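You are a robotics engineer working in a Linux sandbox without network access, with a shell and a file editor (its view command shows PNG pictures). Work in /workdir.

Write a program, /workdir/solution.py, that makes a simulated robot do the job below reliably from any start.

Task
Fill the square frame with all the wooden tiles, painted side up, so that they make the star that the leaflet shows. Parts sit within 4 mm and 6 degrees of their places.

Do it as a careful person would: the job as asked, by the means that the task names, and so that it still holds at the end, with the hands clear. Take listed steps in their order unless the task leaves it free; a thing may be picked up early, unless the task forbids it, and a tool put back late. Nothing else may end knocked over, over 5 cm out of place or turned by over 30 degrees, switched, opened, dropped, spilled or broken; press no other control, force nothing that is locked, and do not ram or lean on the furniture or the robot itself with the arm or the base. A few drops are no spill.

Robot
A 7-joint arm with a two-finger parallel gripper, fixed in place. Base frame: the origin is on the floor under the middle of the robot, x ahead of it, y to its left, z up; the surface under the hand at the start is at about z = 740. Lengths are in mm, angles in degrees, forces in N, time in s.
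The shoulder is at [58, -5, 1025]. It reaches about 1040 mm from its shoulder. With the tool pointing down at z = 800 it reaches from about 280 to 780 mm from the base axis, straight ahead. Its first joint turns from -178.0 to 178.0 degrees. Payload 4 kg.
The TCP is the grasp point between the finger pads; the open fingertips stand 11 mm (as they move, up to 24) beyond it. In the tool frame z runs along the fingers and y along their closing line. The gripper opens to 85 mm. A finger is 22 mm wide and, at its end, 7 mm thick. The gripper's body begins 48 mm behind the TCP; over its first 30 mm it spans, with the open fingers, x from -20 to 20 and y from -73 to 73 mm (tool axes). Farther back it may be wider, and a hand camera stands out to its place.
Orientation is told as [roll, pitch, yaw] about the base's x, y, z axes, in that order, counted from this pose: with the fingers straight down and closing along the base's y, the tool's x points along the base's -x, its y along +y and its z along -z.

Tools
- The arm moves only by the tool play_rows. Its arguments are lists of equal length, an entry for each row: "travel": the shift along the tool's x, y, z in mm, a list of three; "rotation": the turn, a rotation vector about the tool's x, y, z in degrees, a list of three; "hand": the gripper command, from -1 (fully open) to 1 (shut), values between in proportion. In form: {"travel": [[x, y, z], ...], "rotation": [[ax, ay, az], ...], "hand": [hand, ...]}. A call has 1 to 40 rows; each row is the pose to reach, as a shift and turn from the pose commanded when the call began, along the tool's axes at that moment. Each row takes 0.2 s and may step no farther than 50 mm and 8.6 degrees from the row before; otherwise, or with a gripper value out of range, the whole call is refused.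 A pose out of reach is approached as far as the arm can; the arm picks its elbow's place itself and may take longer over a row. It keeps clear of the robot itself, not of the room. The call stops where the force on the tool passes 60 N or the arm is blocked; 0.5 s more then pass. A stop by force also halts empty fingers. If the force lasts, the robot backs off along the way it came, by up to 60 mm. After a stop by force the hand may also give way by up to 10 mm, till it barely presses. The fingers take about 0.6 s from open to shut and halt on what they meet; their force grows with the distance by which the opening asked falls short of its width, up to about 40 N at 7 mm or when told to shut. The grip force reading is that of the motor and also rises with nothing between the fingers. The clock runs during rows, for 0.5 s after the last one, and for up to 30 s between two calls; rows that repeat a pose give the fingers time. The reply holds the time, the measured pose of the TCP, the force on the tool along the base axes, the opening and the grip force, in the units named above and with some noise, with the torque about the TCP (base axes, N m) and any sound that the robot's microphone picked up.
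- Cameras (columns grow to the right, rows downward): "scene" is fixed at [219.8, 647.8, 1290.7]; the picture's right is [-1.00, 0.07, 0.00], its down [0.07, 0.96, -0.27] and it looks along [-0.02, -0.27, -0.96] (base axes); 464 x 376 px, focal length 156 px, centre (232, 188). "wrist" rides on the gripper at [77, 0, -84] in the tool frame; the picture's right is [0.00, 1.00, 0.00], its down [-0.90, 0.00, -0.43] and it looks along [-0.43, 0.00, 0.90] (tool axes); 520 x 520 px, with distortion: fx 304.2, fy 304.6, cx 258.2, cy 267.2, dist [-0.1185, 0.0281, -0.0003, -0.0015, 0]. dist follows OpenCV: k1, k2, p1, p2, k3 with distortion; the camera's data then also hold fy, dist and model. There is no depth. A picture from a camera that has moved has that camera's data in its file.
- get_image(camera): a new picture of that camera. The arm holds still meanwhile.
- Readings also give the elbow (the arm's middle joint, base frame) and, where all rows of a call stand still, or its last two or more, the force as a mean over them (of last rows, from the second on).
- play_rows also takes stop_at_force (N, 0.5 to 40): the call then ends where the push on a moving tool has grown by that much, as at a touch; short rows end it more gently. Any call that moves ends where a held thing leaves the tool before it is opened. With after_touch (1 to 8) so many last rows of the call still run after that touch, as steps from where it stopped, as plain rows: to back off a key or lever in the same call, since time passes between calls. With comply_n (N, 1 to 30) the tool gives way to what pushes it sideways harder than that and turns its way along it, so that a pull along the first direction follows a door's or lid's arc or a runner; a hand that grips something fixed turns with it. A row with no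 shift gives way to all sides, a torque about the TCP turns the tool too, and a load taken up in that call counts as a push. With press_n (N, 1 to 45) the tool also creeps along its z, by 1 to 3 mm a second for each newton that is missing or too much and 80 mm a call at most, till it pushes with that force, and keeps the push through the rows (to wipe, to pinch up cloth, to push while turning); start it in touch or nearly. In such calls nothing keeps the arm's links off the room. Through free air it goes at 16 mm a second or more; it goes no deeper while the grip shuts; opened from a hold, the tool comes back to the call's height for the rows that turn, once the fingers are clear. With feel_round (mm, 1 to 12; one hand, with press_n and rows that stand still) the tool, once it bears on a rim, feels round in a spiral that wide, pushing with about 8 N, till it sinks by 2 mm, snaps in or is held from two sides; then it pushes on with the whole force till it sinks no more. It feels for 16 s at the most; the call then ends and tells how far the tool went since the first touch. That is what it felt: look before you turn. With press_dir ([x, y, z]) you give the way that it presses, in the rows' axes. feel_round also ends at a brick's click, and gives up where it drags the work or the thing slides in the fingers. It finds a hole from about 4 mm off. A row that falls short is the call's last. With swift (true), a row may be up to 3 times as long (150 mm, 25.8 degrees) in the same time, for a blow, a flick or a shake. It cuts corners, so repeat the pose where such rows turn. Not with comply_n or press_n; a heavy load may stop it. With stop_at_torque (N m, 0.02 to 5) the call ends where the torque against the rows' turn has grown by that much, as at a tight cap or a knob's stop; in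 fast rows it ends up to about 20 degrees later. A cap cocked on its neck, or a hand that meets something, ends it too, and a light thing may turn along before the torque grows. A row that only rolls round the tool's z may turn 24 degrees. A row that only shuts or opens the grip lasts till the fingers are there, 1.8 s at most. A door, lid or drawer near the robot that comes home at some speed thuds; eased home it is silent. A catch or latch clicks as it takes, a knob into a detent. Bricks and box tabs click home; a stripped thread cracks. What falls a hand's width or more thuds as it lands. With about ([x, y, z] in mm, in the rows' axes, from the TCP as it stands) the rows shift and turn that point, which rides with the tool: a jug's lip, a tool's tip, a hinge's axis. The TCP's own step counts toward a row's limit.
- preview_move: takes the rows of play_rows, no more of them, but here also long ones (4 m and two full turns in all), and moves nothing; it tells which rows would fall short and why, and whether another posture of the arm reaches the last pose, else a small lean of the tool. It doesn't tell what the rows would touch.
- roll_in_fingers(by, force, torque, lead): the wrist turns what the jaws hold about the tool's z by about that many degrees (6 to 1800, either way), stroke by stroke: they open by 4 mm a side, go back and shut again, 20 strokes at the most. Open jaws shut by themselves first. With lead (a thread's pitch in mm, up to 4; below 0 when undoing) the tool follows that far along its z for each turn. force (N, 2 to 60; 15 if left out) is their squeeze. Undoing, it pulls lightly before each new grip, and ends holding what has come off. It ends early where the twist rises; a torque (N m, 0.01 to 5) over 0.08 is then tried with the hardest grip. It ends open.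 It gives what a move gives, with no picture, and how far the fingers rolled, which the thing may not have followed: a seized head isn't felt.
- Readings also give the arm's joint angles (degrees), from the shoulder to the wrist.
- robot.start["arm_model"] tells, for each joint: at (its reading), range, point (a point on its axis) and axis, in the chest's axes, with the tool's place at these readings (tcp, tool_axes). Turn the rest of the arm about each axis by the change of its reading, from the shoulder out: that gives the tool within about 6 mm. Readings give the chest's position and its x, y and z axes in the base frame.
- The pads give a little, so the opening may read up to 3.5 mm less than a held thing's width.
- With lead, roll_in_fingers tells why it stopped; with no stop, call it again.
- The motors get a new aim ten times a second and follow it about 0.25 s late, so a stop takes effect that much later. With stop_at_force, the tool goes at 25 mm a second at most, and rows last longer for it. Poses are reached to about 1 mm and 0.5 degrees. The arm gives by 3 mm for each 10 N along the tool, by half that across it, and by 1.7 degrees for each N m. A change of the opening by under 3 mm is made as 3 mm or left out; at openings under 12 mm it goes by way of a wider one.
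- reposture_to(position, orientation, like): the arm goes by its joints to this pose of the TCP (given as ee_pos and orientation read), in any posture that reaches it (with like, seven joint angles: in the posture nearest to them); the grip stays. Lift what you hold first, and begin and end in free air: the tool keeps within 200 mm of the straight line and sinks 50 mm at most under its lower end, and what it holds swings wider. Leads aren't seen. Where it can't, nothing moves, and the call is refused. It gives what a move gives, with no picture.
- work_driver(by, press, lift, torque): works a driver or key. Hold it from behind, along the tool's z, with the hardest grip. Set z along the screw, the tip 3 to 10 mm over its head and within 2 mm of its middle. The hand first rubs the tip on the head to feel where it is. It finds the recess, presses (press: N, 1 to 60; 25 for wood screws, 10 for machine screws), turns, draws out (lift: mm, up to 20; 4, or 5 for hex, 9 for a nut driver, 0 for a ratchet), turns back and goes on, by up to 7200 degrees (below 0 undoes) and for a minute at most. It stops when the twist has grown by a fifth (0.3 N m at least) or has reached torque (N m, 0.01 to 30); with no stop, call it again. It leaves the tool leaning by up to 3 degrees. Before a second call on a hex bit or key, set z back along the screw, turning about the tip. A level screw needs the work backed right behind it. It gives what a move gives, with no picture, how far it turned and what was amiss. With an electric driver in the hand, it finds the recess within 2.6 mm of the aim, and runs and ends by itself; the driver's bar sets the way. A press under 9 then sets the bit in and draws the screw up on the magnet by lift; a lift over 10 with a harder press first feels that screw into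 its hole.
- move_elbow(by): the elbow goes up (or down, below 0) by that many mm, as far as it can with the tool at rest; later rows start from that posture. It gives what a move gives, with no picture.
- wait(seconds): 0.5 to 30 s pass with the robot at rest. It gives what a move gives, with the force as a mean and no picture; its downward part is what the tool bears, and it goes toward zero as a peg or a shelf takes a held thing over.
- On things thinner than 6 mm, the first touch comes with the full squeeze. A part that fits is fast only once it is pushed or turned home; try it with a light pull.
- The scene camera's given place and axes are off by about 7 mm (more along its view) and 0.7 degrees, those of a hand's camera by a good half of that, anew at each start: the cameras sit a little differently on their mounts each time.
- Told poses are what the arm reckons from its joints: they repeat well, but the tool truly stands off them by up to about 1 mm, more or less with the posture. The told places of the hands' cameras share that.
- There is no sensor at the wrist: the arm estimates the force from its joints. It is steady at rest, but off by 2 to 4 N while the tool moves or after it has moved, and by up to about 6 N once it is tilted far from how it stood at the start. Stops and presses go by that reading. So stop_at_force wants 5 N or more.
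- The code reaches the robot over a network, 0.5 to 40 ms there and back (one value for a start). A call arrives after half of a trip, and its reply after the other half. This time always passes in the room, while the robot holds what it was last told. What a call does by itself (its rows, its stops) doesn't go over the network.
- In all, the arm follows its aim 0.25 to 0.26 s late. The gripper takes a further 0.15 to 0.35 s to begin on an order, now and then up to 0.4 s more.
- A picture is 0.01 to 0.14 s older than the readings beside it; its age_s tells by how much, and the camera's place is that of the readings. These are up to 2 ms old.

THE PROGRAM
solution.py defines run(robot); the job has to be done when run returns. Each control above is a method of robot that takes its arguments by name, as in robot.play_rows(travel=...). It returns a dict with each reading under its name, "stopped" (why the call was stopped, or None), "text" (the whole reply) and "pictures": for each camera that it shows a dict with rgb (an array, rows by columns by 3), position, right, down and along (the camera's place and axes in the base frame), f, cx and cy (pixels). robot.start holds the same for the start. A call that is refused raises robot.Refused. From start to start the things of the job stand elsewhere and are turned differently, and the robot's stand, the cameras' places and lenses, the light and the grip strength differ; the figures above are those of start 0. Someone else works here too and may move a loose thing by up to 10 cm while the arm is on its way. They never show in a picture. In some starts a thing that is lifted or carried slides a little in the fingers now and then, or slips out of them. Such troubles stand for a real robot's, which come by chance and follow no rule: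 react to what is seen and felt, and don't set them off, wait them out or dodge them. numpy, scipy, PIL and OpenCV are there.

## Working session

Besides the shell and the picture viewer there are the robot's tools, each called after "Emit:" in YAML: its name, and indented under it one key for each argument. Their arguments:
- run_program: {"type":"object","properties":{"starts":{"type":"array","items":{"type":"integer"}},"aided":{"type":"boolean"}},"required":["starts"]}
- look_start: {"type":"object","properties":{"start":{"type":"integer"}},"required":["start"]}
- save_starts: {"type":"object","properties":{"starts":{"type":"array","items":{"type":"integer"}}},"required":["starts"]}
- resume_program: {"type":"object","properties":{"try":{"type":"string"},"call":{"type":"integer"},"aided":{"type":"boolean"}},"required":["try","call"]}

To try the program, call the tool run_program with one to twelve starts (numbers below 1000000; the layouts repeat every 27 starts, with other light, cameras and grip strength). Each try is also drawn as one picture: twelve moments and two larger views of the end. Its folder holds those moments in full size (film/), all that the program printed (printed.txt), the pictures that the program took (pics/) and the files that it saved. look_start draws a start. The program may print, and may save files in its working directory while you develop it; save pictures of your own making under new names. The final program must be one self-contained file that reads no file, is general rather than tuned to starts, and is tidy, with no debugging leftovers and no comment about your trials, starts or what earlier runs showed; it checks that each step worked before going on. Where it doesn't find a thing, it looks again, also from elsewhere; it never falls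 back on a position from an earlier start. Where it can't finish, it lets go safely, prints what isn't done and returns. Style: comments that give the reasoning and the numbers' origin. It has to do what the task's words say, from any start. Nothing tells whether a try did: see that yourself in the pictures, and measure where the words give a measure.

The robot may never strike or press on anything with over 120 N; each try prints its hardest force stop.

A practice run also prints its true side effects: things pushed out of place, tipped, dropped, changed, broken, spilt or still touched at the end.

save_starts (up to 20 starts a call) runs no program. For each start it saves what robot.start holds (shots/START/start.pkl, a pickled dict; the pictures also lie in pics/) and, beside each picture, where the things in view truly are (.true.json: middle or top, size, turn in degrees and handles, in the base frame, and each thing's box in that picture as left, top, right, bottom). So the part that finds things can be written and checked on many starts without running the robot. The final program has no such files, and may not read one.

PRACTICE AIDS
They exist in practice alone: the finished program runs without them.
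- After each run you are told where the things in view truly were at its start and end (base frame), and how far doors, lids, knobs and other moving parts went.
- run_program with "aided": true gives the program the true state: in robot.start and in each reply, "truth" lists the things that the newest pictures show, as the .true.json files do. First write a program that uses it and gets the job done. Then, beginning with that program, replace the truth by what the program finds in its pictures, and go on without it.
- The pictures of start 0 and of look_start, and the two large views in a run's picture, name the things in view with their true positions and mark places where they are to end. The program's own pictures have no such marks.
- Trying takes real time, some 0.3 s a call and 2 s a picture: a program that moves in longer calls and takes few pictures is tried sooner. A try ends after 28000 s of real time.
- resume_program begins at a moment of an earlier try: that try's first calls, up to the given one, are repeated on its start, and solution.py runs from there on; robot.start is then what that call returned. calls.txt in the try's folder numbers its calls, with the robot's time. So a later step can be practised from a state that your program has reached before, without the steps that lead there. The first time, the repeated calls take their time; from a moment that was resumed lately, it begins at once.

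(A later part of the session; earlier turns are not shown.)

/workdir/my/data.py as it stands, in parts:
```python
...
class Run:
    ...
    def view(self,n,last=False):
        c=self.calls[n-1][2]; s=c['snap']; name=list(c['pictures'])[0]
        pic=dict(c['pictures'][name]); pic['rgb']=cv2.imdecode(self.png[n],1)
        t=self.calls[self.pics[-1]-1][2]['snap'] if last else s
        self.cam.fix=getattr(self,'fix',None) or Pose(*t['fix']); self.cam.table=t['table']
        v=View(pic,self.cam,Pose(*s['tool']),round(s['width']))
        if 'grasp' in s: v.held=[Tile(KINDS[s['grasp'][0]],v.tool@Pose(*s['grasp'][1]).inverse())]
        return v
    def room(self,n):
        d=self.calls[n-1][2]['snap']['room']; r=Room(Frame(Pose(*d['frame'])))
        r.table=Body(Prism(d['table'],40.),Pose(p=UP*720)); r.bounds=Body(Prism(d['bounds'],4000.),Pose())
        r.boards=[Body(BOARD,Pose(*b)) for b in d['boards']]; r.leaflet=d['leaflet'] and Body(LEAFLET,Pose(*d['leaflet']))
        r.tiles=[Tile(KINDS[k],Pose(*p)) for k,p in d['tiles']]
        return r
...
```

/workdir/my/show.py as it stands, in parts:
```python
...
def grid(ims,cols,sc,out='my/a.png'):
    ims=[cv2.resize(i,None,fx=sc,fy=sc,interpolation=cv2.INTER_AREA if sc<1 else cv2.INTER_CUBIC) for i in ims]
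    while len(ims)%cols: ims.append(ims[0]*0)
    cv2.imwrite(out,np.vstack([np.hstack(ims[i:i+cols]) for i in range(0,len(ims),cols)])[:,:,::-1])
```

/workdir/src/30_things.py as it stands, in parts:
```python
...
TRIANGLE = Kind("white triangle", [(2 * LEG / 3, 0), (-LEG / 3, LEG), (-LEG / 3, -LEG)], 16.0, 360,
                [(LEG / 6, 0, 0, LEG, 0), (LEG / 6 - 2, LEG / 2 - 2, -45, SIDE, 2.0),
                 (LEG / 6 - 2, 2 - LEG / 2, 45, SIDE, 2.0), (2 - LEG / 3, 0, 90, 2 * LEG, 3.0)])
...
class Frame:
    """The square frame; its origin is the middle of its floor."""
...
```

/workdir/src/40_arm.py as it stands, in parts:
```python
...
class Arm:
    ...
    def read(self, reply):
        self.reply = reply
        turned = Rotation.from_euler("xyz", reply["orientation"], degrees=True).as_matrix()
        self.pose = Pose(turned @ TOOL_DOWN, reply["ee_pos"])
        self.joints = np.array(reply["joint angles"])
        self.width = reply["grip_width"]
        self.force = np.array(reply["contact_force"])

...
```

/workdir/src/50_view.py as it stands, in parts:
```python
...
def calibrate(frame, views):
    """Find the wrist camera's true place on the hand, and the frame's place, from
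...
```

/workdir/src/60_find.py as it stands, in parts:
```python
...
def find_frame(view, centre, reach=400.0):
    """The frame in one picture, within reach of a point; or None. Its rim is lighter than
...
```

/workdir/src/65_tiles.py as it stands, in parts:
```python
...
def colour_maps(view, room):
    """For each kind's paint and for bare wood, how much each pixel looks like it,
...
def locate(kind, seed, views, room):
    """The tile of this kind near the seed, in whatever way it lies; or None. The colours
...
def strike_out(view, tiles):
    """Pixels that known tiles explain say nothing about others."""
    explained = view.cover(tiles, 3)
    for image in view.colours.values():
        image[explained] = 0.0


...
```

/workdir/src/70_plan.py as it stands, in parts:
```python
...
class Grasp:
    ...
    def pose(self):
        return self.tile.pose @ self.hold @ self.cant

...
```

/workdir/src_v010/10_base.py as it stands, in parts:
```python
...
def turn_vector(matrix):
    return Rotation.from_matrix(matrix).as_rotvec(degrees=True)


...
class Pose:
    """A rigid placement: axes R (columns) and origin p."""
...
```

```bash
cd /workdir && cat src/80_job.py
```

```text
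# ----------------------------------------------------------------- the job

class Job:
    def __init__(self, robot):
        self.robot, self.arm, self.camera = robot, Arm(robot), Camera()
        self.room = None
        self.grasp = None    # while a tile is held
        self.source = None   # the tool's pose where that tile was taken
        self.subject = None  # the tile that is being worked on
        self.fruitless = 0   # steps since a tile was last laid
        self.troubles = 0    # the same for steps that went wrong
        self.focus = None    # where to look first if something goes wrong

    # ---- moving and looking

    @property
    def held(self):
        """The held tile in the tool's axes."""
        return self.grasp and Tile(self.grasp.tile.kind, self.grasp.hold.inverse())

    def go(self, goal):
        arm = self.arm
        # A wrist that has wound round in a slanting pose would soon meet the end of a joint.
        if not self.grasp and abs(arm.joints[4]) > 105.0:
            note("unwind", arm.joints)
            arm.unwind()
        if self.room:
            legs, _ = route(self.room, arm, arm.aim, arm.joints, goal, arm.width, self.held)
        else:
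            legs, _ = arm.legs(arm.aim, arm.joints, [goal])
        if not legs:
            raise Trouble("no clear way to %s" % goal.p.round())
        arm.travel(legs)

    def picture(self):
        view = View(self.robot.get_image(camera="wrist")["pictures"]["wrist"], self.camera, self.arm.pose, round(self.arm.width))
        if self.grasp:
            view.held = [Tile(self.held.kind, self.arm.pose @ self.held.pose)]
        return view

    def pictures(self, poses):
        """A picture from each of the poses that the arm can get to."""
        views = []
        for pose in poses:
            if not self.room or self.room.clearance(*stack([pose]), 85.0)[0] > 8.0:
                try:
                    self.go(pose)
                    views.append(self.picture())
                except Trouble as trouble:
                    note("skipped a view:", trouble)
        return views

    def circle(self, point, height, sides, back=0.0):
        """Poses that look at a point from these sides, beginning with the nearer end."""
        if abs(self.arm.joints[6] - 170.0 - sides[0] * 0.85) > abs(self.arm.joints[6] - 170.0 - sides[-1] * 0.85):
            sides = sides[::-1]
        return [self.arm.view_pose(point, height, side, back) for side in sides]

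    def glances(self):
        """Pictures that may show the frame: the scene camera's, then the wrist
        camera's from over the part of the table that the scene camera is aimed at."""
        arm, scene = self.arm, View(self.robot.get_image(camera="scene")["pictures"]["scene"], Camera())
        yield scene
        azimuth = arm.azimuth(scene.on_level([scene.centre], TABLE)[0])
        for side, aside in itertools.product((-180.0, -30.0), (0.0, -22.0, 22.0)):
            point = np.r_[(arm.shoulder + along(azimuth + aside) * 540.0)[:2], TABLE]
            yield from self.pictures([arm.view_pose(point, 330.0, side)])

    def find_the_frame(self):
        """Find the frame from afar, make sure of it from above, and calibrate the wrist camera on it."""
        arm = self.arm
        for glance in self.glances():
            frame = find_frame(glance, arm.shoulder, arm.REACH + 40.0)
            views = frame and self.pictures([arm.view_pose(frame.pose.p, 260.0, -30.0)])
            frame = views and find_frame(views[0], frame.pose.p)
            views = frame and self.pictures([arm.view_pose(frame.pose.p, height, side)
                                             for height, side in ((150, -30), (120, -115), (150, -205), (120, -295))])
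            frame = views and find_frame(views[0], frame.pose.p)
            if frame and len(views) > 2 and calibrate(frame, views) > 0.7:
                learn_table(frame, views)
                note("camera", self.camera.fix.p.round(2), "frame", frame.pose.p.round(1), round(frame.pose.yaw, 1))
                return frame, views
            self.camera.fix = Pose()
        raise Trouble("the frame was not found")

    def survey(self, frame, views=(), wider=False):
        """Look over the table to both sides of the frame and take stock."""
        arm = self.arm
        azimuth = arm.azimuth(frame.pose.p)
        ahead = azimuth + wrap(frame.pose.yaw - azimuth, 90.0)
        if wider:
            stations = ((-420, 90, -280), (-200, 120, -150), (-300, -110, -40), (0, -110, -60), (300, -110, -40), (200, 120, -170), (400, 90, -260))
        else:
            stations = ((200, -40, -295), (370, -30, -265), (330, 0, -170), (370, -20, -70), (170, -30, -35),
                        (-170, -30, -35), (-370, -20, -60), (-330, 0, -170), (-370, -40, -260), (-190, -40, -290))
        views = list(views) + self.pictures([arm.view_pose(frame.pose.p + along(ahead + 90.0) * left + along(ahead) * far, 250.0 + 40.0 * wider, side)
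                                             for left, far, side in stations])
        if self.room is None:
            self.room = Room(frame)
            self.room.table = find_table(frame, views)
            # A wall may stand at any edge of the table, except toward the robot.
            ring = [arm.shoulder + along(angle) * 380.0 for angle in range(0, 360, 30)]
            self.room.bounds = Body(Prism(hull(np.vstack([self.room.table.corners, ring])), 4000.0), Pose())
        room = self.room
        if not wider or len(room.boards) < 2:
            room.boards = max(find_boards(frame, room.table, views), room.boards, key=len)
        if not wider or not room.leaflet:
            room.leaflet = find_leaflet(frame, views) or room.leaflet
        for kind, place in update_tiles(views, room):
            if self.missing(kind) > 0 and all(tile.distance(place) > 12.0 for tile in room.tiles):
                self.look_closely(place)
        # A fifth tile of a kind is one that has left its old place unseen.
        for kind in KINDS:
            for tile in [tile for tile in room.tiles if tile.kind is kind and self.missing(kind) < 0]:
                self.look_closely(tile.pose.p)

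    def missing(self, kind):
        return 4 - sum(tile.kind is kind for tile in self.room.tiles)

    def look_closely(self, point, height=100.0):
        """Look at a place from three sides and bring the tiles there up to date."""
        room, point = self.room, np.r_[point[:2], TABLE + 25.0]
        self.arm.set_opening(85.0)
        views = self.pictures(self.circle(point, height, (-50, -165, -280), 35.0))
        if len(seeing(views, point, room)) < 3:
            views += self.pictures(self.circle(point, height + 50.0, (-105, -225)))
        if np.linalg.norm(point - room.frame.pose.p) < 130.0 and views and not follow_frame(views, room):
            self.refind_frame()
        reach = 110.0 * (height < 150.0)
        unexplained = update_tiles(views, room, room.tiles_within(point, reach))
        for tile in room.tiles_within(point, reach / 2):
            tile.examined = True
        return unexplained

    def refind_frame(self):
        """The frame has been moved: find it again, and keep what lies in it with it."""
        room = self.room
        for side in (-60.0, -180.0, -290.0):
            for view in self.pictures([self.arm.view_pose(room.frame.pose.p, 280.0, side)]):
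                found = find_frame(view, room.frame.pose.p)
                if found and fit([found], [view], FLAT, room.tiles) > 0.6:
                    yaw = room.frame.pose.yaw + wrap(found.pose.yaw - room.frame.pose.yaw, 90.0)
                    motion = Pose(spin(yaw), found.pose.p) @ room.frame.pose.inverse()
                    for thing in room.framed + [room.frame]:
                        thing.pose = motion @ thing.pose
                    return
        raise Trouble("the frame was not found again")

    def take_stock(self, point):
        """After something unforeseen at this point: look there, then ever wider till all tiles are known."""
        unexplained = self.look_closely(point)
        if any(self.missing(kind) for kind in KINDS):
            unexplained = self.look_closely(point, 210.0)
        for kind, place in unexplained:
            if self.missing(kind) > 0:
                self.look_closely(place)
        for wider in (False, True):
            if any(self.missing(kind) for kind in KINDS):
                self.survey(self.room.frame, wider=wider)

    # ---- handling tiles

    def look_before(self, tile, pose):
        """Go to a pose over a tile and have a last look at it and its surroundings."""
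        room = self.room
        self.focus, self.subject = tile.pose.p, tile
        self.go(pose)
        view = self.picture()
        view.colours = colour_maps(view, room)
        if not follow_tile(tile, view, room):
            raise Trouble("the %s is not where it was" % tile.kind.name)
        # After a mishap the surroundings have been looked at closely, which outweighs one view.
        if not tile.mishaps and strays(view, room, tile.pose.p, 75.0):
            raise Trouble("something new lies by the %s" % tile.kind.name)

    def take(self, grasp):
        """Pick a tile up."""
        arm, room, tile = self.arm, self.room, grasp.tile
        note("take", tile.kind.name, tile.pose.p.round(1), "tilt %.0f cost %.1f" % (tile.tilt, grasp.cost), grasp.pose.R[:, 2].round(2), grasp.opening)
        self.look_before(tile, grasp.stand_off)
        arm.set_opening(grasp.opening)
        if not arm.creep(grasp.pose @ Pose(p=-30.0 * UP), grasp.pose):
            raise Trouble("the fingers met something on the way to the %s" % tile.kind.name)
        self.source = arm.aim
        # The fingers centre the tile between them, wherever along them it lies.
        grasp.hold = grasp.hold @ Pose(p=grasp.pose.local(arm.pose.p) * [1, 0, 1])
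        arm.set_opening(0.0)
        note("width", arm.width, grasp.width, arm.reply["grasp_force"])
        if abs(arm.width - grasp.width + 0.5) > 3.5:
            arm.set_opening(grasp.opening)
            raise Trouble("the fingers did not close on the %s as they should" % tile.kind.name)
        room.tiles.remove(tile)
        self.grasp = grasp
        lifted = arm.aim.raised(20.0)
        if not arm.creep(lifted, force=15.0) or not arm.play(arm.line(lifted, lifted.raised(20.0), 0, 10.0)):
            raise Trouble("the %s did not come up" % tile.kind.name)

    def holding(self):
        """Is a tile in the hand? The fingers are told to shut, so they do once it has slipped out."""
        if self.grasp and self.arm.width < self.grasp.width - 12.0:
            self.grasp, self.focus = None, self.arm.pose.p
        return bool(self.grasp)

    def check_hold(self):
        """A picture in which the held tile has been measured; raises Trouble if it is gone."""
        if not self.holding():
            raise Trouble("the tile has slipped out")
        view = self.picture()
        made_out = follow_held(view.held[0], view, self.room)
        if made_out:
            self.grasp.hold = view.held[0].pose.inverse() @ view.tool
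        return view, made_out

    def let_go(self, back):
        """Open a little and draw the fingers back, slowly while they are beside the tile."""
        arm, tile = self.arm, self.grasp.tile
        tile.pose, tile.examined, tile.crowds = arm.pose @ self.held.pose, False, False
        self.room.tiles.append(tile)
        self.grasp, self.focus = None, tile.pose.p
        arm.set_opening(min(arm.width + LET_GO, 85.0))
        out = arm.aim.shifted(WAY_OUT * way_out(arm.aim.R))
        arm.play(arm.line(arm.aim, out, 0, 5.0) + arm.line(out, out @ Pose(p=(WAY_OUT - back) * UP), 0, 20.0))
        return tile

    def set_down(self):
        """Put the held tile on a free spot, as near to painted side up as the hold allows."""
        arm, room, grasp = self.arm, self.room, self.grasp
        self.check_hold()
        release = Release(grasp.tile.kind, grasp.hold, grasp.width)
        pose = plan_setting(release, room, arm, arm.aim, arm.joints)
        if pose is None:
            raise Trouble("no free spot for the %s" % grasp.tile.kind.name)
        note("set down", pose.p.round(), "fall %.0f cost %.1f" % (release.fall, release.cost), release.down.round(2))
        self.go(pose.raised(30.0))
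        arm.creep(pose.raised(10.0))
        # The tile has to stand on its edge before the fingers open; 1 mm too far presses with about 5 N.
        touched = not arm.creep(pose.raised(-1.0), step=2.0, force=14.0)
        note("  touched", touched, (arm.pose.p - pose.p).round(1))
        self.take_stock(self.let_go(45.0).pose.p)

    def slide(self, tile, pose, shift, dragging):
        """Push a tile with the shut fingers, or drag it: they grip better than what it lies on does."""
        arm = self.arm
        note("slide", tile.kind.name, tile.pose.p.round(1), shift.round(), pose.R[:, 2].round(2), dragging)
        self.look_before(tile, pose.raised(STAND_OFF))
        arm.set_opening(0.0)
        touched = not arm.creep(pose.raised(-10.0 * dragging), step=4.0, force=6.0)
        if dragging and touched:
            arm.play(arm.line(arm.aim, arm.aim.shifted(shift), 0, 2.5), press_n=6.0, press_dir=(-UP @ arm.aim.R).tolist())
        elif not dragging and not touched:
            arm.creep(pose.shifted(shift), step=3.0)
        arm.creep(arm.aim.raised(STAND_OFF), force=20.0)
        arm.aim = arm.pose   # pressing shifts the pose that the robot counts from
        self.take_stock(tile.pose.p + shift / 2)

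    def lay(self, place):
        """Lower the held tile into its place, steering by one picture that shows both."""
        arm, room, grasp = self.arm, self.room, self.grasp
        kind = grasp.tile.kind
        for attempt in range(4):
            self.go((room.frame.pose @ place @ grasp.hold).raised(hover_height(room) + 3.0 * attempt))
            view, made_out = self.check_hold()
            self.focus = room.frame.pose.p
            if not made_out:
                raise Trouble("the held %s was not made out" % kind.name)
            if not follow_frame([view], room):
                self.refind_frame()
                continue
            if not grasp.tile.mishaps and strays(view, room, room.frame.pose(place.p), 70.0):
                raise Trouble("something new lies in the frame")
            goal = room.frame.pose @ place
            way, least = plan_entry(kind, goal, room)
            if least < -1.2:
                # That is more than the bevel pushes aside. If it is so a second time, after
                # a closer look, the neighbour that crowds in most has to be laid anew.
                if grasp.tile.mishaps and room.framed:
                    min(room.framed, key=lambda other: other.gaps(kind.shape, *stack([goal]))[0]).crowds = True
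                raise Trouble("the slot for the %s is too narrow" % kind.name)
            # It goes down till it nearly lies on the floor, or the fingers nearly on its neighbours.
            home, lifts = way[-1][0] @ grasp.hold, np.arange(0.4, 12.0, 0.4)
            clear = np.minimum(*[room.clearance(*stack([home.raised(z) for z in lifts]), grasp.width + more) for more in (0.0, LET_GO)])
            lift = lifts[np.argmax(clear > 0.6)]
            if lift > 5.5 or clear.max() <= 0.6:
                raise Trouble("the %s sits too deep in the fingers" % kind.name)
            stops = []
            for (pose, height), (before, _) in zip(way, way[:1] + way):
                stops += [(each @ grasp.hold).raised(max(height, lift + 2.0)) for each in (before, pose)]
            stops.append(home.raised(lift))
            arm.creep(stops[0].at_height(arm.aim.p[2]), stops[0], step=3.0)
            error = stops[0].step_to(arm.pose)
            entered = arm.creep(*stops[1:], step=1.6, force=9.0)
            high = (arm.pose @ self.held.pose).p[2] - way[-1][0].p[2]
            note("lay", kind.name, "least %.1f lift %.1f" % (least, lift), "err", error.round(2), stops[-1].step_to(arm.pose).round(2), entered, "high %.1f" % high, arm.force)
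            if entered and high < lift + 3.0:
                break
            arm.creep(arm.aim.at_height(stops[0].p[2] + 5.0), force=20.0)
        else:
            raise Trouble("the %s does not go in" % kind.name)
        tile = self.let_go(65.0)
        tile.pose, self.fruitless, self.troubles = way[-1][0], 0, 0
        self.check_laid(tile)

    def check_laid(self, tile):
        """Measure the tile just laid and those that it may have pushed."""
        room = self.room
        self.arm.set_opening(85.0)
        view = self.picture()
        view.colours = colour_maps(view, room)
        if not follow_frame([view], room):
            raise Trouble("the frame is not where it was")
        if not follow_tile(tile, view, room):
            raise Trouble("the %s does not lie as it should" % tile.kind.name)
        # Neighbours are partly hidden, so it takes a clear fit to show that one has moved.
        for other in room.framed:
            if other is not tile and np.linalg.norm(other.pose.p - tile.pose.p) < 75.0 and seeing([view], other.pose.p, room):
                other.examined &= not follow_tile(other, view, room, 0.75)

    # ---- the order of the work

    def progress(self):
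        """The places still open, as (kind, pose in the frame's axes), and the tiles not in a place."""
        room, places, loose = self.room, [], list(self.room.tiles)
        for kind, pose, outward in star():
            for tile in loose:
                local = room.frame.pose.inverse() @ tile.pose
                # The task allows 4 mm and 6 degrees; the rest is kept for errors of measuring.
                if (tile.kind is kind and tile.flat and not tile.crowds and np.linalg.norm(local.p - pose.p) < 3.5
                        and abs(wrap(local.yaw - pose.yaw, kind.period)) < 4.0):
                    loose.remove(tile)
                    break
            else:
                places.append((kind, pose.shifted(outward)))
        return places, loose

    def step(self, places, loose):
        """Lay one tile of the leaflet's present step, or bring one nearer to being laid."""
        arm, room = self.arm, self.room
        kind = places[0][0]
        # A tile that lies astray in the frame is in the way of all others, so it goes first.
        tiles = [tile for tile in loose if tile in room.framed] or [tile for tile in loose if tile.kind is kind]
        if not tiles:
            raise Trouble("a %s is missing" % kind.name)
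        # Turning a tile from its back takes four steps at most; more count as mishaps.
        self.fruitless += 1
        for tile in tiles:
            tile.mishaps = max(tile.mishaps, self.fruitless - 5)
        tiles.sort(key=lambda tile: (tile.mishaps, not tile.flat, np.linalg.norm(tile.pose.p - room.frame.pose.p)))
        for tile in tiles:
            if not tile.examined and (not tile.flat or tile in room.framed):
                self.look_closely(tile.pose.p)
                tile.examined = True
                return
            plan = tile.kind is kind and plan_laying(tile, [pose for each, pose in places if each is kind], room, arm)
            if plan:
                self.take(plan[0])
                return self.lay(plan[1])
        # If none of them can be gripped at all, what stands next to them is cleared away, the tallest first.
        beside = [other for other in room.tiles if other not in tiles and min(other.distance(tile.pose.p) for tile in tiles) < 45.0]
        for tile in tiles + sorted(beside, key=lambda other: -other.corners[:, 2].max()):
            grasp = plan_fetching(tile, room, arm)
            if grasp:
                self.take(grasp)
                return self.set_down()
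        for tile in tiles:
            plan = plan_sliding(tile, room, arm)
            if plan:
                return self.slide(tile, *plan)
        self.focus = tiles[0].pose.p
        raise Trouble("no %s can be taken" % tiles[0].kind.name)

    def empty_hand(self):
        """Put down what the hand still holds: on a free spot, or else where it came from."""
        arm = self.arm
        if self.holding():
            try:
                arm.creep(arm.aim.raised(max(FLIGHT - arm.aim.p[2], 1.0)), force=20.0)
                self.set_down()
            except Trouble as trouble:
                note("trouble:", trouble)
        if self.holding():
            self.go(self.source.raised(40.0))
            arm.creep(self.source, step=3.0, force=6.0)
            self.take_stock(self.let_go(45.0).pose.p)

    def recover(self):
        """After trouble: empty the hand, lift it off the work and look at what has happened."""
        arm = self.arm
        if self.subject:
            self.subject.mishaps += 1
        self.subject = None
        self.holding()
        point = self.focus
        self.empty_hand()
        if arm.aim.p[2] < FLIGHT:
            arm.creep(arm.aim @ Pose(p=-40.0 * UP), force=20.0)
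        if not route(self.room, arm, arm.aim, arm.joints, arm.rest_pose, arm.width)[0]:
            arm.unwind()
        self.take_stock(point)

    def work(self):
        frame, views = self.find_the_frame()
        self.focus = frame.pose.p
        self.survey(frame, views)
        if any(self.missing(kind) for kind in KINDS):
            self.survey(frame, wider=True)
        upset = False
        # 16 tiles take some 25 steps; the rest is for mishaps.
        for _ in range(100):
            try:
                if upset:
                    self.recover()
                upset, self.subject = False, None
                places, loose = self.progress()
                if places:
                    self.step(places, loose)
                    continue
                self.look_closely(self.room.frame.pose.p, 130.0)
                if not self.progress()[0]:
                    return
            except Trouble as trouble:
                note("TROUBLE:", trouble)
                self.troubles, upset = self.troubles + 1, True
                if self.troubles > 10:
                    raise

    def withdraw(self):
        """End with an empty hand, well over the work."""
        arm = self.arm
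        try:
            self.empty_hand()
        except Trouble as trouble:
            note("trouble:", trouble)
        if self.holding():
            # With no way to a good place, the tile is let down on what lies under it.
            arm.creep(arm.aim.at_height(TABLE + 15.0), step=3.0, force=6.0)
            self.let_go(45.0)
        arm.creep(arm.aim.at_height(max(arm.aim.p[2], TABLE + 150.0)), step=20.0, force=20.0)


def run(robot):
    job = Job(robot)
    for part in (job.work, job.withdraw):
        try:
            part()
        except Trouble as trouble:
            print("Stopped:", trouble)
    places = job.progress()[0] if job.room else list(star())
    print("Not laid: " + ", ".join(place[0].name for place in places) if places else "The star is complete.")
```

```bash
cd /workdir && cat my/sub.py; cat my/data.py; cat /tmp/k1.py; cat my/l.sh my/s.sh; ls runs | tail -30; cat build.sh
```

```text
def sub(f,a,b):
    s=open('/workdir/src/'+f).read(); assert s.count(a)==1,(f,a,s.count(a)); open('/workdir/src/'+f,'w').write(s.replace(a,b))
import pickle,sys,time,glob,json
exec(''.join(open(f).read() for f in sorted(glob.glob('/workdir/src/*.py'))))
sys.path.insert(0,'/workdir/my'); from show import grid
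np.set_printoptions(precision=2,suppress=True,linewidth=200)
STARTS=(27,31,32,37,42,48,49,50,53)
def load(s):
    L=pickle.load(open(f'/workdir/runs/006_start{s}/log.pkl','rb')); cam=Camera()
    fr=[t for t in L[0]['truth'] if 'frame' in t['name']][0]
    V=[View(l['pic'],cam,Pose(*l['pose']),l['width']) for l in L]
    frame=Frame(Pose(spin(fr['yaw']),fr['centre'][:2]+[747.5]))
    share=calibrate(frame,V[:5]); learn_table(frame,V[:5])
    T=list({tuple(t['centre']):t for l in L for t in l['truth']}.values())
    return V,frame,T
def draw(v,bodies,sc=1,im=None,col=(0,255,255)):
    if im is None: im=cv2.resize(v.rgb,None,fx=sc,fy=sc,interpolation=cv2.INTER_CUBIC)
    for b in bodies:
        C=b.corners; eye=b.pose.local(v.camera.p); fr=b.shape.normals@eye>b.shape.offsets
        for a,c,f,g in b.shape.edges:
            if not fr[f]: continue
            Q=np.linspace(C[a],C[c],8); Q=Q[v.camera.local(Q)[:,2]>20]
            P=(v.project(Q)+.5)*sc-.5
            cv2.polylines(im,[np.int32(P*16)],False,(255,0,255) if 1 in (f,g) and fr[1] else col,1,cv2.LINE_AA,4)
    return im
def load_room(s):
    import os
    V,frame,T=load(s); f=f'/tmp/room{s}.pkl'; room=Room(frame)
    if os.path.exists(f): a,b,c=pickle.load(open(f,'rb'))
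    else:
        t=find_table(frame,V[5:]); l=find_leaflet(frame,V[5:])
        a,b,c=[(x.pose.R,x.pose.p) for x in find_boards(frame,t,V[5:])],(l.pose.R,l.pose.p),t.shape.outline; pickle.dump((a,b,c),open(f,'wb'))
    room.boards=[Body(BOARD,Pose(*x)) for x in a]; room.leaflet=Body(LEAFLET,Pose(*b)); room.table=Body(Prism(c,40.),Pose(p=UP*720))
    return V,room,T
class Run:
    def __init__(self,name):
        self.dir=sorted(glob.glob(f'/workdir/runs/{name}*'),key=len)[0]
        self.start,self.calls=pickle.load(open(self.dir+'/calls.pkl','rb'))
        self.pics=[i+1 for i,c in enumerate(self.calls) if c[0]=='get_image']
        self.cam=Camera(); self.png={}
        for f in glob.glob(self.dir+'/pics*.pkl'): self.png.update(pickle.load(open(f,'rb')))
    def view(self,n,last=False):
        c=self.calls[n-1][2]; s=c['snap']; name=list(c['pictures'])[0]
        pic=dict(c['pictures'][name]); pic['rgb']=cv2.imdecode(self.png[n],1)
        t=self.calls[self.pics[-1]-1][2]['snap'] if last else s
        self.cam.fix=getattr(self,'fix',None) or Pose(*t['fix']); self.cam.table=t['table']
        v=View(pic,self.cam,Pose(*s['tool']),round(s['width']))
        if 'grasp' in s: v.held=[Tile(KINDS[s['grasp'][0]],v.tool@Pose(*s['grasp'][1]).inverse())]
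        return v
    def room(self,n):
        d=self.calls[n-1][2]['snap']['room']; r=Room(Frame(Pose(*d['frame'])))
        r.table=Body(Prism(d['table'],40.),Pose(p=UP*720)); r.bounds=Body(Prism(d['bounds'],4000.),Pose())
        r.boards=[Body(BOARD,Pose(*b)) for b in d['boards']]; r.leaflet=d['leaflet'] and Body(LEAFLET,Pose(*d['leaflet']))
        r.tiles=[Tile(KINDS[k],Pose(*p)) for k,p in d['tiles']]
        return r
    def arm(self,n):
        class R: pass
        r=R(); r.start=self.start; a=Arm(r); s=self.calls[n-1][2]['snap']
        a.pose,a.aim,a.width,a.joints,a.opening=Pose(*s['tool']),Pose(*s['aim']),s['width'],s['joints'],s['opening']
        return a
    def recal(self):
        n=[n for n in self.pics if 'room' in self.calls[n-1][2].get('snap',{})][0]
        f=self.room(n).frame; V=[self.view(k) for k in self.pics[2:6]]; old=self.view(n).known.fix
        sh=calibrate(f,V); self.fix=self.cam.fix; print('recal',sh,old.step_to(self.fix),f.pose.p)
exec(open('/workdir/my/data.py').read())
r=Run('022_start219'); print(r.pics[:8])
V=[r.view(n) for n in r.pics[2:6]]
f=find_frame(V[0],np.array([470,440,747.5])); print(f.pose.p,f.pose.yaw)
ims=[]
def show(V,f):
    for v in V:
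        im=v.rgb.copy()
        for a,b,_ in f.segments(v):
            cv2.polylines(im,[np.int32(v.project(np.linspace(a,b,30))*16)],False,(0,0,255),1,cv2.LINE_AA,4)
        ims.append(im)
show(V,f)
print(calibrate(f,V),V[0].known.fix.p,turn_vector(V[0].known.fix.R),f.pose.p,f.pose.yaw)
show(V,f)
print(calibrate(f,V),V[0].known.fix.p,turn_vector(V[0].known.fix.R),f.pose.p,f.pose.yaw)
grid(ims,4,0.75,'my/a.png')
#!/bin/bash
# context round each trouble
for d in runs/$1*; do echo "== $d"; grep -n -B${2:-6} -A${3:-6} -i "trouble\|Traceback\|skipped" $d/log.txt | cut -d: -f2- | sed 's/^[0-9]*-//' | cut -c1-175; done
#!/bin/bash
# short story of a run
grep -v "frame share\|width\|follow\|frame?\|board?\|share 0.00\|touched False" runs/$1*/log.txt | sed 's/err.*\] \(True\|False\)/\1/' | awk '!($3=="held" && $5<$4+0.08)' | cut -c1-140
015_start85
015_start91
015_start96
018_start2
018_start215
018_start221
018_start85
019_start200
019_start202
019_start214
019_start215
019_start221
019_start85
020_start202
020_start221
021_start202
021_start214
021_start221
022_start201
022_start203
022_start206
022_start207
022_start208
022_start209
022_start216
022_start219
022_start222
022_start223
022_start224
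022_start225
#!/bin/bash
cd /workdir
cat src/*.py > solution.py
[ "$1" = final ] || cat my/harness.py >> solution.py
python3 -m pyflakes solution.py 2>/dev/null; python3 -c "import ast;ast.parse(open('/workdir/solution.py').read())"; wc -l solution.py
```

```bash
cd /workdir && ls runs/022_start224; grep -n -v "follow\|frame share\|^held\|^width" runs/022_start224/log.txt | cut -c1-200 | sed -n 1,60p; wc -l runs/022_start224/log.txt
```

```text
calls.pkl
calls.txt
film
film.png
log.txt
pics
pics00.pkl
pics01.pkl
pics02.pkl
pics03.pkl
pics04.pkl
pics05.pkl
pics06.pkl
pics07.pkl
pics08.pkl
pics09.pkl
pics10.pkl
pics11.pkl
pics12.pkl
pics13.pkl
pics14.pkl
pics15.pkl
pics16.pkl
printed.txt
solution.py
1:[1 0] frame? 0.98 0.99 [436. 366. 747.]
2:[3 12] frame? 1.0 0.98 [433. 368. 741.]
3:[11 28] frame? 1.0 0.98 [434. 368. 740.]
4:[11 28] camera [ 5.35  2.56 -6.08] frame [433.9 372.6 747.5] 46.8
5:[31 59] board? 1.23 0.58 [186.5 558.1 748. ] 135.5
6:[31 59] board? 1.15 0.49 [607.3 148.4 748. ] 136.8
7:[31 59] board? 1.05 0.17 [ 525.3 -216.4  748. ] 50.8
8:[31 59] leaflet? 2.04 [559. 543. 740.] 29.2
9:[31 59] tile? red diamond [491. 240. 762.] 5 share 0.67 area 1593 [491.  245.8 768.3] 1
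10:[31 59] tile? red diamond [553.  93. 762.] 5 share 0.80 area 1625 [555.9  95.5 768.4] 1
11:[31 59] tile? red diamond [252. 489. 762.] 5 share 0.72 area 1609 [251.7 492.9 765.8] 1
12:[31 59] tile? red diamond [ 99. 631. 762.] 5 share 0.79 area 1536 [101.  633.5 767. ] 1
13:[31 59] tile? yellow diamond [134. 502. 762.] 5 share 0.73 area 1563 [135.8 506.  766.5] 0
14:[31 59] tile? yellow diamond [447. 152. 762.] 5 share 0.71 area 1363 [453.8 152.9 769.1] 3
15:[31 59] tile? yellow diamond [690.  55. 762.] 3 share 0.93 area 1531 [691.7  56.3 766.1] 2
16:[31 59] tile? yellow diamond [160. 725. 762.] 4 share 0.75 area 1436 [157.4 723.6 766.5] 0
17:[31 59] tile? green square [575. 287. 762.] 5 share 0.80 area 1745 [573.3 288.6 763.5] 1
18:[31 59] tile? green square [620.   7. 762.] 4 share 0.86 area 1694 [621.6   7.8 762.9] 2
19:[31 59] tile? green square [ 21. 601. 762.] 3 share 0.91 area 1693 [ 22.  599.6 762. ] 28
20:[31 59] tile? green square [376. 526. 762.] 5 share 0.70 area 1672 [373.5 526.9 757.7] 27
21:[31 59] tile? white triangle [559. 238. 762.] 5 share 0.20 area 578 [560.9 236.9 767.3] 153
22:[31 59] tile? white triangle [529. 197. 762.] 5 share 0.33 area 565 [514.6 211.8 760.3] 176
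23:[31 59] tile? white triangle [256. 602. 762.] 5 share 0.77 area 1052 [254.6 600.3 764. ] 0
24:[31 59] tile? white triangle [199. 440. 762.] 5 share 0.71 area 988 [200.1 439.3 762.4] 8
25:[31 59] tile? white triangle [533. 266. 762.] 5 share 0.19 area 649 [564.8 237.  752.9] 157
26:[31 59] tile? white triangle [470. 221. 762.] 4 share 0.15 area 721 [506.9 204.5 759.1] 172
27:[49 120] tile? white triangle [201. 444. 762.] 3 share 0.97 area 1023 [199.6 441.  764. ] 0
28:[55 133] tile? white triangle [534. 206. 762.] 3 share 0.18 area 610 [527.1 209.7 767.5] 165
29:[63 147] tile? white triangle [513. 192. 762.] 3 share 0.24 area 570 [520.2 213.7 755.1] 167
30:[70 163] tile? white triangle [639. 205. 762.] 2 share 0.16 area 1501 [646.7 196.5 799.4] 152
31:[70 163] tile? white triangle [615. 227. 762.] 2 share 0.06 area 1538 [610.3 214.6 795. ] 137
32:[70 163] tile? white triangle [712. 362. 762.] 2 share 0.54 area 414 [699.1 373.7 751.2] 14
33:[85 194] board? 1.25 0.57 [188.1 557.5 748. ] 135.6
34:[85 194] board? 1.15 0.51 [607.7 147.6 748. ] 136.6
35:[85 194] board? 1.02 0.1 [ 409.2 -112.7  748. ] 45.7
36:[85 194] tile? white triangle [751. 124. 762.] 3 share 0.92 area 938 [747.1 126.3 764. ] 0
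37:[85 194] tile? white triangle [608. 151. 762.] 4 share 0.64 area 920 [608.4 149.5 764. ] 0
38:[85 194] take green square [571.6 287.4 763.6] tilt 1 cost 0.0 [-0.    0.01 -1.  ] 63.0
40:[90 209] width 46.4 46.0 38.3
41:[94 215] TROUBLE: the tile has slipped out
43:[101 226] tile? green square [450. 331. 762.] 3 share 0.82 area 1609 [449.6 332.7 755.6] 0
45:[107 238] take green square [449.2 331.7 755.2] tilt 0 cost 0.0 [ 0.  0. -1.] 63.0
47:[112 248] width 46.4 46.0 38.7
48:[116 252] held 0.86 0.86 [-0.08 -0.05 -0.02  0.   -0.   -0.16] [ 0.5  -0.09 -1.31  0.01  0.15 -0.53]
50:[118 257] lay green square least 1.6 lift 0.4 err [-0.31  0.22  0.28 -0.    0.14 -0.28] [ 0.29  0.42  0.18 -0.08  0.21 -0.28] True high 0.6 [ 0.5 -2.2 -0.6]
53:[122 261] take green square [621.6   7.8 762.9] tilt 2 cost 0.0 [ 0.   -0.03 -1.  ] 63.0
55:[127 270] width 46.8 46.0 39.2
56:[131 277] held 0.81 0.81 [ 0.55  0.2  -0.02  0.   -0.   -0.17] [ 1.28  0.05 -1.44  0.01  0.45 -0.21]
58:[133 282] lay green square least 1.6 lift 0.4 err [ 0.14  0.12  0.24  0.08 -0.21  0.02] [ 0.14 -0.18  0.24  0.08 -0.21  0.02] True high 0.6 [ 0.6 -1.1 -1.2]
61:[143 298] take green square [375.3 527.5 756.8] tilt 26 cost 0.3 [-0.4   0.19 -0.9 ] 63.0
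63:[148 307] width 46.8 46.0 38.3
64:[152 312] held 0.80 0.80 [ 0.16  0.   -0.    0.    0.    0.03] [ 0.24  0.05 -0.2   0.    0.82 -0.09]
66:[154 317] lay green square least 1.6 lift 0.4 err [-0.09 -0.13  0.4  -0.14 -0.    0.13] [ 0.31  0.07 -0.   -0.14 -0.    0.13] True high 0.4 [ 1.9 -1.8 -0.1]
69:[164 334] fetch: cost 0.0, of it release 0.0, fall 0 46.0 [ 0.02 -0.27 -0.96] [-0.31  0.    0.95]
70:[164 334] take green square [ 21.6 601.6 760.8] tilt 27 cost -0.0 [ 0.02 -0.27 -0.96] 63.0
72:[170 348] width 46.8 46.0 38.6
73:[173 351] held 0.84 0.82 [ 0.21 -0.02  0.01  0.   -0.   -0.27] [ 0.15 -0.04  0.17  0.   -0.95 -0.24]
74:[173 351] set down [534. 162. 783.] fall 0 cost 0.0 [-0.31  0.    0.95]
75:[176 360]   touched False [0.1 0.3 0.3]
76:[185 375] take green square [530.1 166.4 764. ] tilt 0 cost 0.0 [-0.  0. -1.] 63.0
253 runs/022_start224/log.txt
```

```bash
cd /workdir && grep -n -v "follow\|frame share\|\] held\|\] width" runs/022_start224/log.txt | cut -c1-170 | sed -n 61,200p
```

```text
114:[260 514] lay white triangle least 1.7 lift 0.4 err [-0.49  0.07  0.01 -0.01  0.14  0.09] [ 0.11  0.57 -0.09 -0.01  0.14  0.09] True high 0.3 [ 1.1 -0.5  0.2]
119:[264 519] take white triangle [747.1 126.3 764. ] tilt 0 cost 0.0 [ 0. -0. -1.] 49.526911934581186
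122:[273 536] TROUBLE: the tile has slipped out
124:[280 550] tile? white triangle [465. 316. 762.] 3 share 0.84 area 580 [465.7 310.2 766.1] 44
125:[280 550] fetch: cost 2.1, of it release 0.1, fall 0 46.0 [-0.38  0.02 -0.93] [-0.5  -0.    0.87]
126:[280 550] take white triangle [465.7 310.2 766.1] tilt 44 cost 2.1 [-0.38  0.02 -0.93] 63.0
130:[288 566] set down [253. 558. 782.] fall 0 cost 0.1 [-0.5  -0.    0.87]
131:[290 568] TROUBLE: the tile has slipped out
133:[298 584] tile? white triangle [491. 271. 762.] 3 share 0.89 area 192 [478.  276.5 764.5] 21
135:[304 595] tile? white triangle [494. 270. 762.] 3 share 0.96 area 200 [478.2 276.2 764.4] 20
136:[311 613] tile? white triangle [697. 355. 762.] 2 share 0.57 area 418 [694.1 371.9 753.1] 74
137:[331 647] board? 1.34 0.68 [186.7 558.1 748. ] 135.6
138:[331 647] board? 1.3 0.67 [607. 149. 748.] 136.8
139:[331 647] board? 1.06 0.17 [ 524.7 -217.2  748. ] 50.4
140:[331 647] leaflet? 2.05 [563. 537. 740.] 29.2
141:[331 647] tile? white triangle [495. 273. 762.] 5 share 0.73 area 90 [476.7 275.7 767. ] 21
143:[337 665] tile? white triangle [491. 271. 762.] 3 share 0.90 area 177 [477.6 276.3 764.4] 21
144:[352 698] tile? white triangle [495. 271. 762.] 4 share 0.60 area 79 [480.5 268.  771.8] 29
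145:[352 698] TROUBLE: a white triangle is missing
147:[358 713] tile? white triangle [490. 271. 762.] 3 share 0.88 area 200 [477.7 276.4 764.2] 21
149:[364 725] tile? white triangle [493. 271. 762.] 3 share 0.97 area 193 [477.9 276.3 764.2] 21
150:[384 758] board? 1.34 0.69 [186.7 558.1 748. ] 135.5
151:[384 758] board? 1.3 0.69 [606.9 148.8 748. ] 136.8
152:[384 758] board? 1.06 0.17 [ 524.6 -217.2  748. ] 50.4
153:[384 758] leaflet? 2.02 [563. 537. 740.] 29.2
154:[384 758] tile? white triangle [495. 273. 762.] 5 share 0.76 area 90 [476.8 275.2 767.2] 20
156:[390 776] tile? white triangle [491. 271. 762.] 3 share 0.86 area 177 [477.6 276.5 764. ] 21
157:[405 808] tile? white triangle [495. 271. 762.] 4 share 0.53 area 79 [477.6 266.6 772.5] 30
158:[405 808] TROUBLE: a white triangle is missing
160:[411 823] tile? white triangle [491. 271. 762.] 3 share 0.95 area 197 [477.9 276.5 764.4] 21
162:[417 834] tile? white triangle [494. 270. 762.] 3 share 0.96 area 186 [477.8 276.4 764.9] 20
163:[437 865] board? 1.35 0.7 [186.7 557.9 748. ] 135.5
164:[437 865] board? 1.3 0.7 [607.1 148.9 748. ] 136.8
165:[437 865] board? 1.06 0.15 [ 523.6 -216.9  748. ] 50.1
166:[437 865] leaflet? 2.04 [563. 537. 740.] 29.2
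167:[437 865] tile? white triangle [495. 274. 762.] 5 share 0.75 area 90 [476.8 275.4 766.9] 21
169:[443 883] tile? white triangle [491. 271. 762.] 3 share 0.92 area 184 [477.6 276.1 764.4] 21
170:[458 916] tile? white triangle [496. 271. 762.] 4 share 0.58 area 74 [481.7 267.1 770.6] 25
171:[458 916] TROUBLE: a white triangle is missing
173:[464 931] tile? white triangle [491. 271. 762.] 3 share 0.87 area 203 [477.9 276.6 764.3] 21
175:[470 942] tile? white triangle [493. 270. 762.] 3 share 0.96 area 190 [477.7 276.1 764.6] 21
176:[490 974] board? 1.34 0.68 [186.7 558.1 748. ] 135.6
177:[490 974] board? 1.3 0.67 [607.  148.9 748. ] 136.8
178:[490 974] board? 1.06 0.16 [ 524.2 -217.3  748. ] 50.3
179:[490 974] leaflet? 2.01 [563. 537. 740.] 29.2
180:[490 974] tile? white triangle [494. 274. 762.] 5 share 0.73 area 95 [476.9 275.3 767.3] 20
182:[496 992] tile? white triangle [490. 271. 762.] 3 share 0.86 area 181 [477.5 276.4 763.8] 21
183:[511 1025] tile? white triangle [494. 272. 762.] 4 share 0.50 area 79 [478.1 270.2 769. ] 41
185:[517 1040] tile? white triangle [490. 271. 762.] 3 share 0.87 area 180 [477.4 276.5 764.1] 21
186:[517 1040] TROUBLE: a white triangle is missing
188:[523 1051] tile? white triangle [491. 271. 762.] 3 share 0.88 area 200 [477.9 276.6 764.1] 21
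190:[529 1063] tile? white triangle [494. 271. 762.] 3 share 0.97 area 190 [478.1 276.4 764.3] 20
191:[550 1098] board? 1.34 0.69 [186.7 558.1 748. ] 135.6
192:[550 1098] board? 1.3 0.68 [607.1 149.  748. ] 136.8
193:[550 1098] board? 1.06 0.15 [ 525.1 -217.2  748. ] 50.5
194:[550 1098] leaflet? 2.03 [563. 537. 740.] 29.2
195:[550 1098] tile? white triangle [495. 274. 762.] 5 share 0.60 area 89 [480.8 270.5 779.2] 21
197:[556 1117] tile? white triangle [490. 271. 762.] 3 share 0.91 area 176 [477.5 276.3 764. ] 21
198:[571 1150] tile? white triangle [495. 271. 762.] 4 share 0.53 area 82 [482.6 262.6 768.3] 30
199:[571 1150] TROUBLE: a white triangle is missing
201:[577 1164] tile? white triangle [491. 271. 762.] 3 share 0.95 area 198 [478.2 276.5 764.1] 21
203:[583 1176] tile? white triangle [494. 271. 762.] 3 share 0.97 area 192 [477.9 276.4 764. ] 21
204:[603 1207] board? 1.34 0.68 [186.8 558.2 748. ] 135.6
205:[603 1207] board? 1.3 0.67 [607.2 148.8 748. ] 136.9
206:[603 1207] board? 1.06 0.18 [ 525.1 -218.   748. ] 50.2
207:[603 1207] leaflet? 2.03 [563. 537. 740.] 29.2
208:[603 1207] tile? white triangle [494. 274. 762.] 5 share 0.74 area 94 [476.9 275.5 766.8] 21
210:[609 1224] tile? white triangle [491. 271. 762.] 3 share 0.86 area 174 [477.3 276.5 764.3] 21
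211:[624 1257] tile? white triangle [495. 271. 762.] 4 share 0.54 area 71 [482.  262.5 770.3] 25
212:[624 1257] TROUBLE: a white triangle is missing
214:[630 1272] tile? white triangle [490. 271. 762.] 3 share 0.88 area 199 [477.9 276.5 764.1] 21
216:[636 1283] tile? white triangle [494. 271. 762.] 3 share 0.97 area 188 [478.  276.4 764.6] 20
217:[656 1315] board? 1.34 0.67 [186.5 558.2 748. ] 135.6
218:[656 1315] board? 1.3 0.67 [607.  148.9 748. ] 136.8
219:[656 1315] board? 1.06 0.16 [ 524.3 -217.   748. ] 50.3
220:[656 1315] leaflet? 2.03 [563. 537. 740.] 29.2
221:[656 1315] tile? white triangle [495. 274. 762.] 5 share 0.72 area 88 [476.6 275.7 766.7] 21
223:[662 1333] tile? white triangle [490. 271. 762.] 3 share 0.88 area 175 [477.4 276.5 763.9] 21
224:[677 1366] tile? white triangle [496. 272. 762.] 4 share 0.62 area 69 [480.7 267.8 772.3] 27
225:[677 1366] TROUBLE: a white triangle is missing
227:[683 1381] tile? white triangle [491. 271. 762.] 3 share 0.86 area 197 [477.9 276.6 764.2] 21
229:[689 1392] tile? white triangle [494. 271. 762.] 3 share 0.96 area 186 [478.  276.2 764.2] 20
230:[709 1424] board? 1.34 0.7 [186.6 558.1 748. ] 135.6
231:[709 1424] board? 1.3 0.69 [607.2 149.  748. ] 136.8
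232:[709 1424] board? 1.06 0.18 [ 526.1 -218.3  748. ] 50.6
233:[709 1424] leaflet? 2.01 [563. 537. 740.] 29.2
234:[709 1424] tile? white triangle [495. 274. 762.] 5 share 0.73 area 93 [477.  275.5 766.7] 21
236:[715 1443] tile? white triangle [491. 271. 762.] 3 share 0.86 area 178 [477.5 276.5 764. ] 21
237:[730 1476] tile? white triangle [493. 273. 762.] 4 share 0.45 area 94 [478.6 267.8 768.6] 64
239:[736 1491] tile? white triangle [491. 271. 762.] 3 share 0.90 area 173 [477.6 276.4 764. ] 21
240:[736 1491] TROUBLE: a white triangle is missing
242:[742 1502] tile? white triangle [491. 271. 762.] 3 share 0.88 area 198 [477.9 276.4 764. ] 21
244:[748 1513] tile? white triangle [493. 270. 762.] 3 share 0.97 area 203 [477.7 276.5 764.4] 20
245:[769 1549] board? 1.34 0.69 [186.5 558.2 748. ] 135.6
246:[769 1549] board? 1.3 0.67 [607.  148.9 748. ] 136.9
247:[769 1549] board? 1.06 0.15 [ 525.3 -218.   748. ] 50.2
248:[769 1549] leaflet? 2.0 [563. 537. 740.] 29.2
249:[769 1549] tile? white triangle [494. 274. 762.] 5 share 0.74 area 95 [477.  275.4 766.9] 21
251:[775 1568] tile? white triangle [490. 271. 762.] 3 share 0.86 area 189 [477.4 276.4 764.1] 21
252:[790 1601] tile? white triangle [495. 272. 762.] 4 share 0.59 area 73 [482.6 266.1 769.7] 24
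253:[790 1601] TROUBLE: a white triangle is missing
```

```bash
cd /workdir && cat > /tmp/k2.py <<'E'
exec(open('/workdir/my/data.py').read())
import os
for d in sorted(glob.glob('/workdir/runs/019*')+glob.glob('/workdir/runs/022*')):
    r=Run(os.path.basename(d))
    V=[r.view(n) for n in r.pics[2:6]]
    r.cam.fix=Pose()
    f0=r.room([n for n in r.pics if 'room' in r.calls[n-1][2].get('snap',{})][0]).frame if any('room' in r.calls[n-1][2].get('snap',{}) for n in r.pics) else Frame(Pose(p=[470,440,747.5]))
    f=find_frame(V[0],f0.pose.p)
    out=[]
    for k in range(3):
        s=calibrate(f,V); out.append('%.2f %s %s'%(s,r.cam.fix.p,turn_vector(r.cam.fix.R)))
    print(os.path.basename(d),*out,sep='\n   ')
E
python3 /tmp/k2.py | grep -v "frame?"
```

```text
019_start200
   1.00 [ 3.16  0.03 -0.54] [-0.34 -0.5  -0.27]
   1.00 [ 3.25  0.08 -0.54] [-0.33 -0.52 -0.25]
   1.00 [ 3.24  0.08 -0.54] [-0.33 -0.52 -0.26]
019_start202
   1.00 [-0.91  1.32  1.09] [0.64 0.04 0.27]
   1.00 [-0.87  1.31  1.1 ] [0.64 0.02 0.34]
   1.00 [-0.81  1.31  1.1 ] [ 0.64 -0.    0.39]
019_start214
   1.00 [ 1.08 -1.97  0.65] [-0.49  0.13 -0.24]
   1.00 [ 0.99 -1.87  0.65] [-0.47  0.15 -0.27]
   1.00 [ 0.95 -1.83  0.65] [-0.46  0.16 -0.26]
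019_start215
   1.00 [-1.9   1.16  5.83] [-0.55 -0.18  0.07]
   1.00 [-1.93  1.15  5.83] [-0.55 -0.17  0.05]
   0.99 [-1.97  1.15  5.83] [-0.55 -0.16  0.03]
019_start221
   1.00 [0.6  2.64 1.3 ] [ 0.09 -0.25  0.11]
   1.00 [0.79 2.61 1.3 ] [ 0.08 -0.29  0.12]
   1.00 [0.8  2.59 1.3 ] [ 0.08 -0.29  0.09]
019_start85
   0.98 [2.8  1.08 4.65] [-0.15  0.07 -0.15]
   0.98 [2.65 1.15 4.64] [-0.13  0.1  -0.13]
   0.97 [2.55 1.17 4.63] [-0.13  0.13 -0.15]
022_start201
   0.99 [-2.14 -0.82 -1.52] [-0.39 -0.17  0.26]
   0.99 [-2.12 -0.73 -1.51] [-0.37 -0.17  0.24]
   0.99 [-2.17 -0.7  -1.51] [-0.37 -0.16  0.2 ]
022_start203
   1.00 [-1.29  1.33 -1.73] [-0.26  0.22  0.01]
   1.00 [-1.37  1.27 -1.73] [-0.27  0.24 -0.05]
   1.00 [-1.41  1.25 -1.73] [-0.27  0.26 -0.07]
022_start206
   0.99 [ 1.91 -2.23 -7.15] [-0.46 -0.04 -0.23]
   0.99 [ 1.78 -2.23 -7.15] [-0.46 -0.01 -0.23]
   0.99 [ 1.74 -2.21 -7.15] [-0.45 -0.   -0.24]
022_start207
   1.00 [-4.11  0.91  6.72] [0.21 0.18 0.21]
   1.00 [-4.17  0.96  6.72] [0.22 0.19 0.18]
   1.00 [-4.16  0.97  6.72] [0.22 0.19 0.18]
022_start208
   1.00 [-2.84  2.5  -3.16] [-0.08 -0.69 -0.12]
   1.00 [-3.05  2.54 -3.16] [-0.07 -0.64 -0.15]
   1.00 [-3.16  2.55 -3.16] [-0.07 -0.61 -0.2 ]
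022_start209
   0.99 [-0.26  1.91  0.92] [0.14 0.07 0.2 ]
   0.99 [-0.23  1.88  0.92] [0.13 0.06 0.19]
   0.99 [-0.26  1.87  0.92] [0.13 0.08 0.15]
022_start216
   1.00 [-0.38 -1.85 -4.53] [-0.1  -0.38 -0.22]
   1.00 [-0.45 -1.85 -4.54] [-0.1  -0.36 -0.21]
   1.00 [-0.46 -1.84 -4.54] [-0.1  -0.36 -0.2 ]
022_start219
   0.47 [ 2.29 -3.1  12.42] [0.06 0.08 0.25]
   0.47 [ 2.64 -3.28 12.52] [ 0.01 -0.02  0.53]
   0.48 [ 2.91 -3.3  12.5 ] [ 0.   -0.1   0.64]
022_start222
   1.00 [-0.14 -2.94 -5.03] [-0.24 -0.2  -0.19]
   1.00 [-0.16 -2.94 -5.04] [-0.24 -0.19 -0.23]
   1.00 [-0.18 -2.95 -5.04] [-0.24 -0.18 -0.24]
022_start223
   1.00 [ 2.28  2.04 -3.54] [-0.33  0.   -0.28]
   1.00 [ 2.31  1.98 -3.55] [-0.34 -0.   -0.33]
   1.00 [ 2.32  1.97 -3.55] [-0.34  0.   -0.35]
022_start224
   0.99 [ 5.35  2.56 -6.08] [-0.27 -0.01 -0.89]
   0.99 [ 5.25  2.6  -6.09] [-0.26  0.03 -1.  ]
   0.99 [ 5.22  2.59 -6.08] [-0.26  0.04 -1.04]
022_start225
   1.00 [2.15 0.34 3.48] [ 0.23  0.05 -0.3 ]
   1.00 [2.23 0.31 3.48] [ 0.23  0.04 -0.36]
   1.00 [2.24 0.31 3.48] [ 0.23  0.04 -0.39]
```

```bash
cd /workdir && cat > /tmp/t1.py <<'E'
exec(open('/workdir/my/data.py').read())
r=Run('022_start224'); ns=[n for n in r.pics if 298<n<=304]; print(ns)
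V=[r.view(n) for n in ns]; room=r.room(ns[-1])
ims=[]
for v in V:
    v.colours=colour_maps(v,room); strike_out(v,room.tiles)
t=locate(TRIANGLE,np.array([491,271,762.]),V,room)
for v in V: ims.append(v.rgb)
for v in V: ims.append(cv2.cvtColor(np.uint8(v.colours[TRIANGLE]*127+128),cv2.COLOR_GRAY2RGB))
grid(ims,3,0.8,'my/a.png')
E
python3 /tmp/t1.py
```

```text
[300, 302, 304]
tile? white triangle [491. 271. 762.] 3 share 0.96 area 198 [478.2 276.2 764.5] 20
```

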